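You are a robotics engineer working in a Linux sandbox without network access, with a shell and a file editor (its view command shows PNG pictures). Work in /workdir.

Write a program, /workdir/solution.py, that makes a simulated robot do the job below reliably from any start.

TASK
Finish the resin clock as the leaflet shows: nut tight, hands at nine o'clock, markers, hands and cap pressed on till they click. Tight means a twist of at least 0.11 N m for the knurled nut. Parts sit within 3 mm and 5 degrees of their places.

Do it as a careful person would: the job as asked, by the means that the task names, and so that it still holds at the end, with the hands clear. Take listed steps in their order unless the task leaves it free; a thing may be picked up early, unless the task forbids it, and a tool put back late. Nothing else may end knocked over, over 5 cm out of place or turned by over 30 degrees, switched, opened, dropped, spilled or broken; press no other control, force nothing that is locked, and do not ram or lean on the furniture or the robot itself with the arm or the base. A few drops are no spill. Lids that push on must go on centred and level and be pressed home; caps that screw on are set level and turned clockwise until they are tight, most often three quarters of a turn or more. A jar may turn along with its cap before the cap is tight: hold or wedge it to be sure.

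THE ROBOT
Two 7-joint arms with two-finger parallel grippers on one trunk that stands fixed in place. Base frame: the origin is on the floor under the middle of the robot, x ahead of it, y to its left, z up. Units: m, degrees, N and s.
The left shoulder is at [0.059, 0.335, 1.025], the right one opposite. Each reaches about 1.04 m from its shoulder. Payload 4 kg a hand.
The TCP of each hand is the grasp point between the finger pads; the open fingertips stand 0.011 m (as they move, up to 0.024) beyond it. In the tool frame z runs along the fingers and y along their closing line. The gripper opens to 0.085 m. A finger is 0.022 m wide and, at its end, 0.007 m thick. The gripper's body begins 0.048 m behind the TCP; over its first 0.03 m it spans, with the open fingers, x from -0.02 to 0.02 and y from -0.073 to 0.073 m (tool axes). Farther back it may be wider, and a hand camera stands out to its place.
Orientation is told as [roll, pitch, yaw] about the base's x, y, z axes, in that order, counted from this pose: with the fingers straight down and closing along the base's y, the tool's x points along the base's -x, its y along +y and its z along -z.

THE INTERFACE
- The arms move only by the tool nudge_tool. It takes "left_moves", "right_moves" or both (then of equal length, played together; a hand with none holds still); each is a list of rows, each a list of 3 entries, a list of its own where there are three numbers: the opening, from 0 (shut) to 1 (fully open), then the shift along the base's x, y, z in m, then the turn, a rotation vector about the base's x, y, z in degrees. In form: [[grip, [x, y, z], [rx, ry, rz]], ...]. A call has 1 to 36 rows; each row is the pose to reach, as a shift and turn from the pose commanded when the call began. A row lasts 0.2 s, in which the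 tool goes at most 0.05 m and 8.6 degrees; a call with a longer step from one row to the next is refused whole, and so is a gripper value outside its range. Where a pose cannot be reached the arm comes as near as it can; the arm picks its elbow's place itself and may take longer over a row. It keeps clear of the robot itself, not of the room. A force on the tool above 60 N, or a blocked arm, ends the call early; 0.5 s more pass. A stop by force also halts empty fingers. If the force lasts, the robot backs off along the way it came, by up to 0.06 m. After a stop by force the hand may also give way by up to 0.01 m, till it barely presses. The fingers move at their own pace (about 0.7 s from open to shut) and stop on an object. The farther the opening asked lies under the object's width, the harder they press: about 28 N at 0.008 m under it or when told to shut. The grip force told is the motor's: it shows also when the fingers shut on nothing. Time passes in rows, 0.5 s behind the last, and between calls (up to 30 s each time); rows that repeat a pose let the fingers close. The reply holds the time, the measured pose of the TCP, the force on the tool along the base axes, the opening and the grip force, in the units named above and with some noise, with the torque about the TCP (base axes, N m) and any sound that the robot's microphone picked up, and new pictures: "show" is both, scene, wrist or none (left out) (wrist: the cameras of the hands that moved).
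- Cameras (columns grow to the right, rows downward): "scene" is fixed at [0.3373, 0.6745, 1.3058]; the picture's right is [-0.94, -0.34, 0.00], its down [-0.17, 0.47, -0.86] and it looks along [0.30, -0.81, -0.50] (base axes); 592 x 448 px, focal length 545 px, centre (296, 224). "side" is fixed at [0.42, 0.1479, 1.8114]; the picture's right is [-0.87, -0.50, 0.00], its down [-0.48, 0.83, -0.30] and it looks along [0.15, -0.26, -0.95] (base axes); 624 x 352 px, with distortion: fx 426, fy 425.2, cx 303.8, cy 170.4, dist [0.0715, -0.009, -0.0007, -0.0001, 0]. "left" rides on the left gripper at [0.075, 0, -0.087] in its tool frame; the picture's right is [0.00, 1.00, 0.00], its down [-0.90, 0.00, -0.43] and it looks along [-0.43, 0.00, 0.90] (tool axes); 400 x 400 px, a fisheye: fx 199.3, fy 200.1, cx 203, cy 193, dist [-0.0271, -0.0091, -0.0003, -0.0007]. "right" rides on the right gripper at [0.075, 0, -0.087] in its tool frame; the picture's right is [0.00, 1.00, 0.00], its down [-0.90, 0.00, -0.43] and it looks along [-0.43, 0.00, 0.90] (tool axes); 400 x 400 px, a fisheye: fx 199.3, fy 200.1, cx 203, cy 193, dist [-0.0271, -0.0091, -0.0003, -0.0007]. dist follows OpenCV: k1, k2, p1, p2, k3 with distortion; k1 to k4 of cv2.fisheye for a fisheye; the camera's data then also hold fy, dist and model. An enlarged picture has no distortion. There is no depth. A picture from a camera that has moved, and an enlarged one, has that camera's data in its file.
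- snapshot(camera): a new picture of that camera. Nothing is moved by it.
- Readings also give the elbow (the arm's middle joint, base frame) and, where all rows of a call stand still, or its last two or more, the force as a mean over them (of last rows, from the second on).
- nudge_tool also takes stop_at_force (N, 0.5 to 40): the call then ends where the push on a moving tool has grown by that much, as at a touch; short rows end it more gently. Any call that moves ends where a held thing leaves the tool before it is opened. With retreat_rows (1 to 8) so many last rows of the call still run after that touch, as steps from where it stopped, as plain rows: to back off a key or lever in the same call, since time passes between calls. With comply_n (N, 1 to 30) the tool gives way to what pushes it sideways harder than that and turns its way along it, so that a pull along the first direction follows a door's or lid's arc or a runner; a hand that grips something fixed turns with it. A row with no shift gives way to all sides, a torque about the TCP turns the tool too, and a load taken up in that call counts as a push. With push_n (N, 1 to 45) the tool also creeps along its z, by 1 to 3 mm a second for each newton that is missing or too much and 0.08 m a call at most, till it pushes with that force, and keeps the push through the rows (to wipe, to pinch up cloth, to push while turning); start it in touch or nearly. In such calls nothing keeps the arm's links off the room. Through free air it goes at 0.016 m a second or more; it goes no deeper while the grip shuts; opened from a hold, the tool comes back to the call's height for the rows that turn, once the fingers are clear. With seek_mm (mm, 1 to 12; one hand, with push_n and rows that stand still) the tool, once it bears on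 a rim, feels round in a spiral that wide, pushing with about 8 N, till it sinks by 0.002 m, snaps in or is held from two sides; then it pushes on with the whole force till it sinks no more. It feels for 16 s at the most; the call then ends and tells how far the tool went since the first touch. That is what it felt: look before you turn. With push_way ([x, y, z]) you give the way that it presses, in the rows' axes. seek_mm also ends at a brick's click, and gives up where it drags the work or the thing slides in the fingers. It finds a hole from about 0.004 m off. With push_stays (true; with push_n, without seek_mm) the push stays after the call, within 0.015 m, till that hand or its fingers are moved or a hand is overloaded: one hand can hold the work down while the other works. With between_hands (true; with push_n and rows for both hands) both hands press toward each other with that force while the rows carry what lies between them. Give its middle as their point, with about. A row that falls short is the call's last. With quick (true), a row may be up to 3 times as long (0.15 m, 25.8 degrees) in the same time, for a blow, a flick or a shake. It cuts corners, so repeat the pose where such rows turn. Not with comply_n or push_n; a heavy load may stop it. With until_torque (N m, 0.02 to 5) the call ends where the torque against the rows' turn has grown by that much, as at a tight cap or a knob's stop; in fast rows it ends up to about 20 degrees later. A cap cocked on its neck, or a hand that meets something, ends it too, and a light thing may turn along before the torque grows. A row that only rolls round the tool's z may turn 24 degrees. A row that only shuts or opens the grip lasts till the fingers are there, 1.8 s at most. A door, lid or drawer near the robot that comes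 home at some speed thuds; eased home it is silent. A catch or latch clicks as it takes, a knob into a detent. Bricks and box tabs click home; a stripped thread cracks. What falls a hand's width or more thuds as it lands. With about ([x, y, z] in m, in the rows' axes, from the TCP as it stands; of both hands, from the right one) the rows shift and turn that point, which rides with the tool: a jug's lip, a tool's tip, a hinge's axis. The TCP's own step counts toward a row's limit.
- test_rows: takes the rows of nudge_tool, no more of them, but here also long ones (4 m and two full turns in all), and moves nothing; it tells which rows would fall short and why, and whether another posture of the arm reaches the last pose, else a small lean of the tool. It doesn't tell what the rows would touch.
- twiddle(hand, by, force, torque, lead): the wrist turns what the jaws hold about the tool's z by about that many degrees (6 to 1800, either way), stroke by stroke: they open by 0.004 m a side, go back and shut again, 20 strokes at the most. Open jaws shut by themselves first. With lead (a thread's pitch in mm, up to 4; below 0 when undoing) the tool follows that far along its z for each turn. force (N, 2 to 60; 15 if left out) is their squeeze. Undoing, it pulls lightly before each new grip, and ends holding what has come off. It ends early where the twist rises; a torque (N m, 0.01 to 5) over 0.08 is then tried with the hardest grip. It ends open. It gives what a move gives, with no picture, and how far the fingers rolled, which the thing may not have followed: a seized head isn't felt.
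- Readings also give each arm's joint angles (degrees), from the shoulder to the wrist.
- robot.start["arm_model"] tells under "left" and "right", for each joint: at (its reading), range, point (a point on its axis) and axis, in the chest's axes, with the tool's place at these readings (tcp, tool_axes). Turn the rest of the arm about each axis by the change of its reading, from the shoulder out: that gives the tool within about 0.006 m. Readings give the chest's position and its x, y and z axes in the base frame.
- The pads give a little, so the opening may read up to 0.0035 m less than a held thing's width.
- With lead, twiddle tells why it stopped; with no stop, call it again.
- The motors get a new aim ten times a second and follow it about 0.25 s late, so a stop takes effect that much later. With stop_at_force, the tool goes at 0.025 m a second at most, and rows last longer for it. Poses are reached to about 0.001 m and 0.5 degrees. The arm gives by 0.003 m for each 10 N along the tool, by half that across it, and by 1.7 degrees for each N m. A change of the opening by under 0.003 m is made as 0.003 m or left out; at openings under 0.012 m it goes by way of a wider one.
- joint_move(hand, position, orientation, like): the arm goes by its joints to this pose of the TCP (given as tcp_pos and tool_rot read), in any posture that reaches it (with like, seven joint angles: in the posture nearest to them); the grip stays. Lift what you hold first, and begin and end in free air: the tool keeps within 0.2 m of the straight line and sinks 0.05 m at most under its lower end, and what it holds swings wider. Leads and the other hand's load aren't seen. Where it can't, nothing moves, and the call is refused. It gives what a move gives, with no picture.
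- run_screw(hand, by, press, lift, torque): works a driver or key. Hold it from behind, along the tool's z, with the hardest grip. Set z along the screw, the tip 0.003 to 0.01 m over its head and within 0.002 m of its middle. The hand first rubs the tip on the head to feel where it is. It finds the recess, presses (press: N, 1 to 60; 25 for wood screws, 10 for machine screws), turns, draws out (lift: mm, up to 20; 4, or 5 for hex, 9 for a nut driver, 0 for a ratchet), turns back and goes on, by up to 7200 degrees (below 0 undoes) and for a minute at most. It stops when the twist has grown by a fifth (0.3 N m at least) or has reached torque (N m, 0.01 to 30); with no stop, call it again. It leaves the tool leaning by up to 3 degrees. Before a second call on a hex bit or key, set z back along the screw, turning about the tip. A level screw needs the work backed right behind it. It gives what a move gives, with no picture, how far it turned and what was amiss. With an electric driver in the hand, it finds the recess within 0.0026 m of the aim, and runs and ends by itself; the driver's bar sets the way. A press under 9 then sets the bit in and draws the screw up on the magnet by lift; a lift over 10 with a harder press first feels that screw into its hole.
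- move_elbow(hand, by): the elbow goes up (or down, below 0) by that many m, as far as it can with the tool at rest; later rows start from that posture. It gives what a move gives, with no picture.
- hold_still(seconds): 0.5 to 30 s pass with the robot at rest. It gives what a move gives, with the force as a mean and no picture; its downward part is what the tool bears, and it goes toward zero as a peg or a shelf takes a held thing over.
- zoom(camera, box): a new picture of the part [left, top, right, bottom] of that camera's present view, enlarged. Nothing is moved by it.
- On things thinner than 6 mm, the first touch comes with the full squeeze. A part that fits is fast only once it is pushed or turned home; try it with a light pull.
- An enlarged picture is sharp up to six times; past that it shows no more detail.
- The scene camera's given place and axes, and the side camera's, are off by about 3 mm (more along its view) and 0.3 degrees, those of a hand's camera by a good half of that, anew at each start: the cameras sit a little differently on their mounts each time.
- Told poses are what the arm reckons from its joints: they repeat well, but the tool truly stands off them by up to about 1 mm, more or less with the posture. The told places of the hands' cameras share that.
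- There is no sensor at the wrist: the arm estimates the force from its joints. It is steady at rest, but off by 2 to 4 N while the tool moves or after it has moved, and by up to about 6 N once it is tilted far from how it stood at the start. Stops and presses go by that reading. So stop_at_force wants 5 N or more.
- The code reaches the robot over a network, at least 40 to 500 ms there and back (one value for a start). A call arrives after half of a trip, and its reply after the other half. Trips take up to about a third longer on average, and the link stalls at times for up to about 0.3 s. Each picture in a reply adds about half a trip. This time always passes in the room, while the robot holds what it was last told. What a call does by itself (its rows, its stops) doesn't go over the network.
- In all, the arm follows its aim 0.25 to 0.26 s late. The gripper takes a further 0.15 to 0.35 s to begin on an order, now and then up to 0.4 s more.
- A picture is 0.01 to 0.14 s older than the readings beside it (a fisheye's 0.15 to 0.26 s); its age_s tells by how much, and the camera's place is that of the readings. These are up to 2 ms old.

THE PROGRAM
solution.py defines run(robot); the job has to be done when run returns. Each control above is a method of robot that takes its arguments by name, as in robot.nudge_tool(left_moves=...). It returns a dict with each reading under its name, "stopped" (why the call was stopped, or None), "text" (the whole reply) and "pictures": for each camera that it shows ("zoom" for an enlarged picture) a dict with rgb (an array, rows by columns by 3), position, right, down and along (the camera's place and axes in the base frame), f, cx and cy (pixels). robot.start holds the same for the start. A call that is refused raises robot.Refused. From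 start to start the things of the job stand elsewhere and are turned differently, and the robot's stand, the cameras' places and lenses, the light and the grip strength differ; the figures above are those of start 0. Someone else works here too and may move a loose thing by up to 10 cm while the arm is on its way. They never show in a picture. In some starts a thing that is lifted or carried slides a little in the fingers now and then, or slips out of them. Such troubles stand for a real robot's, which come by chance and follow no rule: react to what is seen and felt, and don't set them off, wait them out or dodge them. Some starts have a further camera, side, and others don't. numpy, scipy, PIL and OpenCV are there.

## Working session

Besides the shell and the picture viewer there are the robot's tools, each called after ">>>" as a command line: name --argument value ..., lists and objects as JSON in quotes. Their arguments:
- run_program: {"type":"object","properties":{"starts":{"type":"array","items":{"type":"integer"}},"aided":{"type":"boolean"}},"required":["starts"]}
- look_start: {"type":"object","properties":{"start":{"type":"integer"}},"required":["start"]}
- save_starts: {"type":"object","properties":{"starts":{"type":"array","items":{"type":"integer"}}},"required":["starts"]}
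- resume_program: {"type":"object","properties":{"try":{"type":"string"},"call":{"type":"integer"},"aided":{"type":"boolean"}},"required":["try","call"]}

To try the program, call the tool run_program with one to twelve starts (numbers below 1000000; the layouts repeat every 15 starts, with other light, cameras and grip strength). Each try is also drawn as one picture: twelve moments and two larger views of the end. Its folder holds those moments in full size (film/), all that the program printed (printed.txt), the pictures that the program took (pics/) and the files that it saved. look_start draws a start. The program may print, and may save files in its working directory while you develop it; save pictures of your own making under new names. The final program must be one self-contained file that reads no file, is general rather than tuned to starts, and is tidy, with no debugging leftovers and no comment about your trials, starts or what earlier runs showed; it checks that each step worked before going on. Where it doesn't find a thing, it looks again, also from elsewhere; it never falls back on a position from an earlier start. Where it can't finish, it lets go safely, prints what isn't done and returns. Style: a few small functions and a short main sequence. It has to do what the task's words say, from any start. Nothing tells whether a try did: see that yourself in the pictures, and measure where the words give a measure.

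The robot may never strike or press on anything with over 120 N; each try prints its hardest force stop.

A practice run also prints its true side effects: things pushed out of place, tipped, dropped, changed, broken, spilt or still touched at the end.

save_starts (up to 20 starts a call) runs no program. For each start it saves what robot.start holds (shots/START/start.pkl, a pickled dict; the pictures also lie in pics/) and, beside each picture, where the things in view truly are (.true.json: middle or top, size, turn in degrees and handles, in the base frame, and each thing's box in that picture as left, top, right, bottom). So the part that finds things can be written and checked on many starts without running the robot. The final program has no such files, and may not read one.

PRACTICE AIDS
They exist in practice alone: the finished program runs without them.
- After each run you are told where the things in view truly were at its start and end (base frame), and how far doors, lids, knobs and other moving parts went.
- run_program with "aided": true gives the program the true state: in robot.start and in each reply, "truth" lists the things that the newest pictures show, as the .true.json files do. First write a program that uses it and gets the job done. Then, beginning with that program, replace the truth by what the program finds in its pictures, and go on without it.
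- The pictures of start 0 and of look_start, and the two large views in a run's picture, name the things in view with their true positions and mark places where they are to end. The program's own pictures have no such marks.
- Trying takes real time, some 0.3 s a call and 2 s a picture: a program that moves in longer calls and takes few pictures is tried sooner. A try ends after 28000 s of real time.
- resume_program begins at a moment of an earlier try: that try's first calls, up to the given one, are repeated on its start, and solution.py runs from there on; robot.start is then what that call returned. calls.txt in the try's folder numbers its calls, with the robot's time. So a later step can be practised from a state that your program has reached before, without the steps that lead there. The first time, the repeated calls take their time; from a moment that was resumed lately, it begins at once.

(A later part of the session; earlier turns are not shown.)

```bash
cd /workdir; ls; wc -l src/*.py; cat build.sh
```

```text
__pycache__
build.sh
dev
pics
runs
sheet.py
shots
solution.py
src
start0
tab.py
  253 src/a_base.py
  204 src/b_vision.py
  256 src/c_find.py
  230 src/d_bench.py
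  149 src/e_plan.py
  248 src/f_skills.py
  196 src/g_run.py
 1536 total
#!/bin/sh
# ./build.sh -> final; ./build.sh d [extra] -> with debug layer
cd /workdir
if [ "$1" = d ]; then cat src/*.py dev/debug.py $2 > solution.py; else cat src/*.py > solution.py; fi
python3 -m py_compile solution.py && wc -l solution.py
```

```bash
cd /workdir; cat src/a_base.py src/b_vision.py
```

```text
"""Assembles the resin clock in the order of its leaflet, guided by the hand cameras and by touch."""
from collections import namedtuple
from itertools import chain, product

import cv2
import numpy as np
from scipy.spatial import KDTree
from scipy.spatial.transform import Rotation

MM = 1e-3
UP = np.array([0.0, 0.0, 1.0])
BENCH = 0.74                # rough height of the table; the true one follows from the dial
FULL_OPENING = 85 * MM
HALF_PAD = 11 * MM
CAMERA_PLACE = np.array([75.05, 0.0, -87.3]) * MM
CAMERA_AXES = np.array([[0, 1, 0], [-0.9027, 0, -0.4302], [-0.4302, 0, 0.9027]]).T


class Setback(Exception):
    """A step did not work out and may be tried again; the message says why."""


class Unfinished(Exception):
    """The job cannot go on; the message says why."""


# ---------------------------------------------------------------- geometry

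def unit(vector):
    return np.asarray(vector, float) / np.linalg.norm(vector)


def turn(axis, degrees):
    return Rotation.from_rotvec(unit(axis) * degrees, degrees=True).as_matrix()


def swing(start, end):
    """The shortest rotation that takes one direction into another."""
    axis = np.cross(start, end)
    return turn(axis, angle(start, end)) if np.linalg.norm(axis) > 1e-9 else np.eye(3)


def angle(a, b):
    return np.degrees(np.arccos(np.clip(unit(a) @ unit(b), -1, 1)))


def bearing(vector):
    return np.degrees(np.arctan2(vector[1], vector[0]))


def heading(degrees):
    return np.array([np.cos(np.radians(degrees)), np.sin(np.radians(degrees)), 0.0])


def wrap(degrees):
    return (degrees + 180) % 360 - 180


def at_height(point, height):
    return np.array([point[0], point[1], height])


def distance(a, b):
    """Distance on the level."""
    return np.linalg.norm((np.asarray(a) - b)[..., :2], axis=-1)


def attitude(facing, lean):
    """Tool axes with the camera on the side `facing` and the fingers leaning towards that side."""
    return turn(UP, facing) @ turn([0, 1, 0], -lean) @ np.diag([1.0, -1.0, -1.0])


def tip_length(opening):
    """How far the fingertips stand beyond the TCP."""
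    return np.interp(opening / MM, [20, 35, 50, 70, 85], [24, 22.9, 20.73, 16.1, 10.88]) * MM


def project(view, points):
    local = (points - view['position']) @ np.array([view['right'], view['down'], view['along']]).T
    flat = local[..., :2] / local[..., 2:]
    if view.get('model') == 'fisheye':
        radius = np.linalg.norm(flat, axis=-1, keepdims=True) + 1e-9
        theta = np.arctan(radius)
        flat = flat / radius * theta * np.polyval([*view['dist'][::-1], 1], theta ** 2)
    return flat * [view['f'], view.get('fy', view['f'])] + [view['cx'], view['cy']]


# ---------------------------------------------------------------- one arm

class Arm:
    """Moves one arm to absolute poses and takes pictures with its camera."""

    def __init__(self, robot, name):
        self.robot, self.name, self.reading = robot, name, robot.start
        self.side = 1 if name == 'left' else -1
        model = robot.start['arm_model'][name]
        joints = np.array(model['point'])
        self.shoulder = robot.start['chest position'] + joints[1] @ robot.start['chest axes']
        self.span = np.linalg.norm(joints[3] - joints[1]) + np.linalg.norm(joints[5] - joints[3])
        self.hand_length = np.linalg.norm(joints[5] - model['tcp'])
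        self.roll_sense = np.sign(np.dot(model['axis'][6], model['tool_axes'][2]))
        self.lens = robot.start['pictures'][name]
        self.opening = FULL_OPENING
        self.cruise = BENCH + 0.2       # lowest height of the TCP on its way between places
        self.mount_error = np.zeros(3)
        self.height_error = 0.0         # how much higher than the dial's true height this arm feels it
        self.camera_offsets = []
        self.load = None                # the held part, in tool axes
        self.clicked = False

    @property
    def pos(self):
        return np.array(self.reading[self.name + '_tcp_pos'])

    @property
    def rot(self):
        told = Rotation.from_euler('xyz', self.reading[self.name + '_tool_rot'], degrees=True)
        return told.as_matrix() @ np.diag([-1.0, 1.0, -1.0])

    @property
    def width(self):
        return self.reading[self.name + '_grip_width']

    @property
    def held(self):
        return self.load.moved(self.pos, self.rot)

    @held.setter
    def held(self, part):
        self.load = part.moved(-self.pos @ self.rot, self.rot.T)

    def outward(self, point):
        return bearing(point - self.shoulder)

    def twist(self, pos, rot):
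        """Bearing of the camera's side, counted so that the wrist never passes its stop."""
        facing = bearing(swing(rot[:, 2], -UP) @ rot[:, 0])
        return self.outward(pos) + wrap(facing - self.outward(pos))

    def reaches(self, pos, rot):
        wrist = pos - self.hand_length * rot[:, 2]
        return (np.linalg.norm(wrist - self.shoulder) < self.span - 12 * MM
                and abs(self.twist(pos, rot) - self.outward(pos)) < 140)

    def least_lean(self, point, start):
        """The smallest outward lean, from `start` on, with which the TCP gets to the point."""
        return next((lean for lean in range(start, 50) if self.reaches(point, attitude(self.outward(point), lean))), 50)

    def call(self, control, **arguments):
        reply = control(**arguments)
        self.clicked |= any(line.startswith('heard') and ('snap' in line or 'click' in line)
                            for line in reply['text'].splitlines())
        if self.name + '_tcp_pos' in reply:
            self.reading = reply
        return reply

    def play(self, rows, **options):
        """Sends rows of (shift, turn); returns why they were stopped, or None."""
        grip = float(np.clip(self.opening / FULL_OPENING, 0, 1))
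        moves = [[grip, [float(v) for v in shift], [float(v) for v in spin]] for shift, spin in rows]
        return self.call(self.robot.nudge_tool, **{self.name + '_moves': moves}, **options)['stopped']

    def route(self, pos, rot, step):
        """Poses along the straight way from the present pose to this one."""
        pos0, rot0 = self.pos, self.rot
        twist0, twist1 = self.twist(pos0, rot0), self.twist(pos, rot)
        turning = angle(rot0[:, 2], rot[:, 2]) * 1.2 + abs(twist1 - twist0)
        count = int(max(np.linalg.norm(pos - pos0) / step, turning / 7.5)) + 1
        return [(pos0, rot0)] + [
            (pos0 + s * (pos - pos0),
             swing(-UP, rot0[:, 2] * (1 - s) + rot[:, 2] * s) @ attitude(twist0 + s * (twist1 - twist0), 0))
            for s in np.arange(1, count + 1) / count]

    def follow(self, route, **options):
        """Goes through the poses. Only a touch that the options ask for may stop it."""
        for first in range(0, len(route) - 1, 22):
            (pos0, rot0), *poses = route[first:first + 23]
            rows = [(pos - pos0, Rotation.from_matrix(rot @ rot0.T).as_rotvec(degrees=True)) for pos, rot in poses]
            stopped = self.play(rows + rows[-1:] * 2, **options)
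            if stopped and options:
                return
            if stopped:
                raise Setback(stopped)

    def move(self, pos, rot=None):
        self.follow(self.route(pos, self.rot if rot is None else rot, 40 * MM))

    def rise(self):
        if self.pos[2] < self.cruise - 4 * MM:
            self.move(at_height(self.pos, self.cruise))

    def travel(self, pos, rot):
        """Goes to the pose over the top of everything on the bench."""
        self.rise()
        self.move(at_height(pos, max(pos[2], self.cruise)), rot)
        if pos[2] < self.cruise:
            self.move(pos, rot)

    def park(self):
        rest = self.shoulder + [0.39, 0.085 * self.side, 0.025]
        if np.linalg.norm(self.pos - rest) > 20 * MM:
            self.travel(rest, attitude(0, 0))

    def feel(self, pos, force=7):
        """Goes slowly towards the place until it touches something."""
        self.follow(self.route(pos, self.rot, 2.5 * MM), stop_at_force=force)

    def downward(self, force):
        """The way to push: the arm yields outwards under load, so a firm push is aimed a little inwards."""
        return unit(-UP - heading(self.outward(self.pos)) * (0.3 if force > 10 else 0))

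    def push(self, force):
        self.play([(np.zeros(3), np.zeros(3))] * 4, push_n=force, push_way=self.downward(force).tolist())

    def grip(self, opening):
        self.opening = opening
        self.play([(np.zeros(3), np.zeros(3))])

    def release(self):
        self.load = None
        self.grip(max(self.width + 8 * MM, 14 * MM))

    def unwind(self):
        """Rolls the last joint to the middle of its range."""
        roll = -self.roll_sense * self.reading[self.name + '_joint angles'][6]
        self.play([(np.zeros(3), self.rot[:, 2] * roll * min(s, 1)) for s in np.arange(1, 12) / 9])

    def look(self, point, radius):
        """An enlarged picture of the surroundings of a point, with the camera's corrected place."""
        axes = self.rot @ CAMERA_AXES
        eye = self.pos + self.rot @ CAMERA_PLACE
        camera = dict(self.lens, position=eye, right=axes[:, 0], down=axes[:, 1], along=axes[:, 2])
        half = max(24, np.arctan(radius / np.linalg.norm(point - eye)) * camera['f'])
        size = np.array(camera['rgb'].shape[1::-1])
        middle = np.clip(project(camera, point), half, size - half)
        box = np.clip([middle - half, middle + half], 0, size).round().astype(int)
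        view = dict(self.call(self.robot.zoom, camera=self.name, box=box.ravel().tolist())['pictures']['zoom'])
        axes = np.array([view['right'], view['down'], view['along']]).T
        rot = Rotation.from_matrix(axes @ CAMERA_AXES.T).as_matrix()
        self.camera_offsets.append(self.pos + rot @ CAMERA_PLACE - view['position'])
        told = view['position'] + np.median(self.camera_offsets, axis=0)
        view.update(position=told + rot @ self.mount_error, tcp=told - rot @ CAMERA_PLACE, rot=rot)
        return view

    def perch(self, eye):
        """Brings the camera to `eye`, looking about straight down."""
        tried = (attitude(self.outward(eye), lean) for lean in range(16, 50, 4))
        rot = next((rot for rot in tried if self.reaches(eye - rot @ CAMERA_PLACE, rot)), attitude(self.outward(eye), 50))
        self.travel(eye - rot @ CAMERA_PLACE, rot)

    def look_from(self, offset, point, radius):
        self.perch(point + offset)
        return self.look(point, radius)

# ---------------------------------------------------------------- shapes of the kit, in mm

# cylinders: (radius, bottom, top, rounding); rims: (x, y, z, radius, facing); blade: half of a flat outline;
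# dome: how much of the cylinder's top is domed
Shape = namedtuple('Shape', 'cylinders rims blade colour dome', defaults=((), (), None, 0))
HOLES = {hour: (*(108 * heading(-30 * hour))[:2], 0, 3 if hour % 3 else 4, 1) for hour in range(1, 13)}
SHAPES = {
    'brass marker': Shape([(10, 0, 12, 2), (4, -8, 0, 0)], colour='brass'),
    'white marker': Shape([(7, 0, 11, 2), (2.8, -7.7, 0, 0)], colour='white'),
    'centre disc': Shape([(21, 0, 5, 0.5)], [(0, 0, 5, 4.5, 1)], colour='white'),
    'washer': Shape([(12.5, 0, 2, 0.3)], [(0, 0, 2, 4.7, 1)], colour='brass'),
    'nut': Shape([(10.2, 0, 8, 0.5)], [(0, 0, 8, 4.5, 1), (0, 0, 0, 4.5, -1)], colour='brass'),
    'hour hand': Shape([(9, 0, 7, 0.5)], [(0, 0, 7, 2.9, 1), (0, 0, 0, 2.9, -1)],
                       [(-21.5, 7), (0, 7), (53, 5.5), (65.5, 0)], 'red'),
    'minute hand': Shape([(9, 0, 7, 0.5)], [(0, 0, 7, 2, 1), (0, 0, 0, 2, -1)],
                         [(-21, 5), (0, 5), (83, 4.2), (95.5, 0)], 'red'),
    'cap': Shape([(7, 0, 10, 0.3)], [(0, 0, 0, 1.8, -1)], colour='brass', dome=2),
    'dial': Shape([], [(0, 0, 0, 130, 1), *HOLES.values()]),
    'board': Shape([], [], [(-165, 400), (165, 400), (165, 0)]),
    'rack': Shape([], [], [(-95, 12), (95, 12), (95, 0)]),
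}
SHAFT = [(4, 0, 13.5, 0), (2.7, 15.5, 23, 0.8), (1.8, 23, 30.5, 0.6), (1.2, 30.5, 35.5, 0.6)]
BLADE_THICKNESS = 2.5


def arc(radius, start, end):
    count = int(np.clip((end - start) * radius, 2, 120))
    turns = start + (np.arange(count) + 0.5) * (end - start) / count
    return np.c_[np.cos(turns), np.sin(turns), 0 * turns]


def outline(shape, pos, rot, eye):
    """Points on the edges that are seen from `eye`, and their outward normals across the line of sight."""
    eye = rot.T @ (eye - pos) / MM
    azimuth, away = np.arctan2(eye[1], eye[0]), np.hypot(eye[0], eye[1])
    points, normals = [], []

    def add(line, tangent, outside, rounding=0):
        normal = np.cross(tangent, eye - line)
        normal /= np.copysign(np.linalg.norm(normal, axis=1, keepdims=True), np.sum(normal * outside, 1, keepdims=True))
        points.append(line + rounding * normal)
        normals.append(normal)

    cylinders = [(radius, bottom, top - shape.dome, rounding) for radius, bottom, top, rounding in shape.cylinders]
    for radius, bottom, top, rounding in cylinders:
        if shape.dome:
            ball = (radius ** 2 + shape.dome ** 2) / (2 * shape.dome)
            ring = arc(ball, 0, 2 * np.pi) @ swing(UP, unit(eye)).T
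            ring = ring[ring[:, 2] > 1 - shape.dome / ball]
            add(ring * ball + UP * (top + shape.dome - ball), np.cross(eye, ring), ring)
        graze = np.arccos(min(1, radius / away))
        for level, blunt, facing in ((top, rounding, 1), (bottom, 0, -1)):
            far_side = (eye[2] - level) * facing > 0
            ring = arc(radius, *azimuth + np.array([graze, 2 * np.pi - graze] if far_side else [-graze, graze]))
            add(ring * (radius - blunt) + UP * (level - facing * blunt), np.cross(UP, ring), ring + facing * UP, blunt)
        count = round((top - rounding - bottom) * away / np.linalg.norm(eye))
        for flank in (azimuth + graze, azimuth - graze) if count else ():
            out = heading(np.degrees(flank))
            add(radius * out + np.outer(bottom + (np.arange(count) + 0.5) * (top - rounding - bottom) / count, UP), UP, out)
    for *middle, radius, facing in shape.rims:
        if (eye[2] - middle[2]) * facing > 0.2 * away:
            ring = arc(radius, 0, 2 * np.pi)
            add(middle + ring * radius, np.cross(UP, ring), ring)
    corners = np.array([(x, y, 0) for x, y in shape.blade] + [(x, -y, 0) for x, y in shape.blade[-2::-1]])
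    for start, end in zip(corners, np.roll(corners, -1, 0)):
        out = np.cross(UP, end - start)
        line = np.linspace(start, end, int(np.linalg.norm(end - start) / 2) + 2)[1:-1]
        if cylinders:
            upper = (out @ (eye - start) < 0) == (eye[2] > 0)
            line = line[np.linalg.norm(line, axis=1) > cylinders[0][0]] + UP * BLADE_THICKNESS * upper
        add(line, end - start, out)

    points, normals = np.vstack(points), np.vstack(normals)
    seen = ~hidden(shape, points + 0.2 * normals, eye)
    return pos + points[seen] @ rot.T * MM, normals[seen] @ rot.T


def hidden(shape, points, eye):
    """Which of the points the shape itself hides from the eye."""
    sight = (eye - points) / np.linalg.norm(eye - points, axis=1, keepdims=True)
    x, y, z = (points[:, None] + sight[:, None] * np.arange(0.4, 30, 0.7)[:, None]).T
    inside = np.zeros(x.shape, bool)
    for radius, bottom, top, rounding in shape.cylinders:
        inside |= (np.hypot(x, y) < radius - 0.3 * rounding) & (z > bottom) & (z < top - shape.dome - 0.5 * rounding)
    if shape.blade and shape.cylinders:
        joint = abs(np.hypot(x, y) - shape.cylinders[0][0]) < 1
        inside |= (abs(y) < np.interp(x, *np.array(shape.blade).T, 0, 0) - 0.5) & (z > -0.7 * joint) & (z < BLADE_THICKNESS)
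    return inside.any(0)


# ---------------------------------------------------------------- matching shapes to pictures

def sample(image, pixels, border=cv2.BORDER_REPLICATE):
    return cv2.remap(image, pixels.astype(np.float32), None, cv2.INTER_LINEAR, borderMode=border)


def tones(view):
    """Log brightness, warmth and greenness; their steps do not depend on the exposure."""
    if 'tones' not in view:
        red, green, blue = cv2.split(np.log(cv2.GaussianBlur(view['rgb'].astype(np.float32), (0, 0), 1) + 20))
        view['tones'] = np.dstack([(red + green + blue) / 3, 1.5 * (red - blue), 1.5 * green - 0.75 * (red + blue)])
    return view['tones']


def edge_maps(view, blur):
    """How clearly an edge runs through each pixel, for eight directions."""
    if ('edges', blur) not in view:
        smooth = cv2.GaussianBlur(tones(view), (0, 0), blur)
        across, down = np.gradient(smooth, axis=(1, 0))
        slopes = np.array([np.linalg.norm(across * np.cos(a) + down * np.sin(a), axis=2) * blur
                           for a in np.arange(8, dtype=np.float32) * np.pi / 8])
        sharp = np.maximum(slopes - np.roll(slopes, 4, 0), 0)
        view['edges', blur] = np.pad(sharp / (sharp + 0.025), ((0, 0), (1, 1), (1, 1)))
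    return view['edges', blur]


def search(shape, views, pos, rot, span, step, frame=np.eye(3), trust=0.0):
    """Slides the shape over a grid along the frame's x and y; returns the best edge support (0 to 1) and its place.

    Places at the end of the span lose `trust` of their support.
    """
    ticks = np.arange(-round(span / step), round(span / step) + 1) * step
    shifts = np.stack(np.meshgrid(ticks, ticks, [0.0]), -1).reshape(-1, 3) @ frame.T
    support = -trust * np.linalg.norm(shifts, axis=1) / span
    for view in views:
        points, normals = outline(shape, pos, rot, view['position'])
        towards = project(view, points + normals * step) - project(view, points)
        maps = edge_maps(view, max(1, round(0.5 * np.median(np.linalg.norm(towards, axis=1)))))
        direction = np.round(np.arctan2(towards[:, 1], towards[:, 0]) * 8 / np.pi).astype(int) % 8
        for batch in np.array_split(np.arange(len(shifts)), len(shifts) * len(points) // 20000 + 1):
            pixels = project(view, points + shifts[batch, None]) + 1.5
            pixels = np.clip(pixels, 0, np.array(maps.shape[:0:-1]) - 1).astype(int)
            support[batch] += maps[direction, pixels[..., 1], pixels[..., 0]].mean(1) / len(views)
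    return support.max(), pos + shifts[support.argmax()]


def edge_offsets(view, points, normals, reach):
    """Distance along each normal to the clearest edge within reach, and a weight for it."""
    steps = np.linspace(-reach, reach, 41)
    pixels = project(view, points[:, None] + normals[:, None] * steps[:, None])
    profile = sample(tones(view), pixels)
    pitch = np.linalg.norm(pixels[:, -1] - pixels[:, 0], axis=1, keepdims=True) / 40 + 1e-6
    slope, steps = np.linalg.norm(profile[:, 2:] - profile[:, :-2], axis=2) / (2 * pitch), steps[1:-1]
    best = (slope * np.exp(-(steps / reach) ** 2)).argmax(1)[:, None]
    peak = np.take_along_axis(slope, best, 1)
    mass = np.maximum(slope - 0.6 * peak, 0) * (abs(np.arange(39) - best) * pitch < 3)
    inside = ((pixels[:, 20] > 2) & (pixels[:, 20] < np.array(view['rgb'].shape[1::-1]) - 3)).all(1)
    return mass @ steps / (mass.sum(1) + 1e-9), inside * peak[:, 0] ** 2 / (peak[:, 0] ** 2 + 0.02 ** 2)


def solve(slopes, offsets, weights, reach, stiffness, drift):
    """Least squares that disregards stray edges and is drawn back to the first guess."""
    change = np.zeros(slopes.shape[1])
    for _ in range(4):
        weighted = slopes.T * weights / (1 + ((offsets - slopes @ change) / (0.25 * reach)) ** 2)
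        change = np.linalg.solve(weighted @ slopes + stiffness, weighted @ offsets - stiffness @ drift)
    return change


def refine(shape, views, pos, rot, leeway, reaches=(1.5, 1, 1, 0.7, 0.7), frame=np.eye(3)):
    """Fits the pose to the edges. Leeway: mm along and degrees about the frame's axes. Returns (match, pos, rot)."""
    root = np.kron(np.eye(2), frame) * 0.3 * MM / np.r_[np.array(leeway[:3]) * MM, np.radians(leeway[3:])]
    stiffness = root @ root.T
    drift = np.zeros(6)
    for reach in np.array(reaches) * MM:
        place, axes, rows = pos + drift[:3], Rotation.from_rotvec(drift[3:]).as_matrix() @ rot, []
        for view in views:
            points, normals = outline(shape, place, axes, view['position'])
            rows.append(np.c_[(normals, np.cross(points - place, normals), *edge_offsets(view, points, normals, reach))])
        slopes, offsets, weights = np.split(np.vstack(rows), [6, 7], 1)
        change = solve(slopes, offsets[:, 0], weights[:, 0], reach, stiffness, drift)
        drift += change
    match = np.mean(weights[:, 0] * np.exp(-((offsets[:, 0] - slopes @ change) / (0.35 * MM)) ** 2))
    return match, pos + drift[:3], Rotation.from_rotvec(drift[3:]).as_matrix() @ rot


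def finger_outline(view, opening):
    """Edges of the two pads as this hand's camera sees them: points and normals."""
    lines = []
    for side in (1, -1):
        y, tip = side * opening / 2 / MM, tip_length(opening) / MM
        lines += [([x, y, tip], [1, 0, 0]) for x in np.arange(-7.5, 6.5)]
        lines += [([-11.55, y, tip - back], [0, 0, 1]) for back in np.arange(4, 12)]
        lines += [([9.95, y + side * out, tip - 1.7], [0, 1, 0]) for out in np.arange(0.7, 6, 0.35)]
    points, tangents = np.array(lines).transpose(1, 0, 2) @ view['rot'].T
    points = view['tcp'] + points * MM
    normals = np.cross(tangents, view['position'] - points)
    return points, normals / np.linalg.norm(normals, axis=1, keepdims=True)


def mount_error(pictures):
    """The camera's offset on its mount, from (view, opening) pairs that show the fingertips."""
    error = np.zeros(3)
    for reach in np.array([5, 4, 3, 1.5, 0.7, 0.5]) * MM:
        rows = []
        for view, opening in pictures:
            view = dict(view, position=view['position'] + view['rot'] @ error, tones=tones(view))
            points, normals = finger_outline(view, opening)
            rows.append(np.c_[(-normals @ view['rot'], *edge_offsets(view, points, normals, reach))])
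        slopes, offsets, weights = np.split(np.vstack(rows), [3, 4], 1)
        error += solve(slopes, offsets[:, 0], weights[:, 0], reach, np.eye(3) * 1e-3, error)
    return error
```

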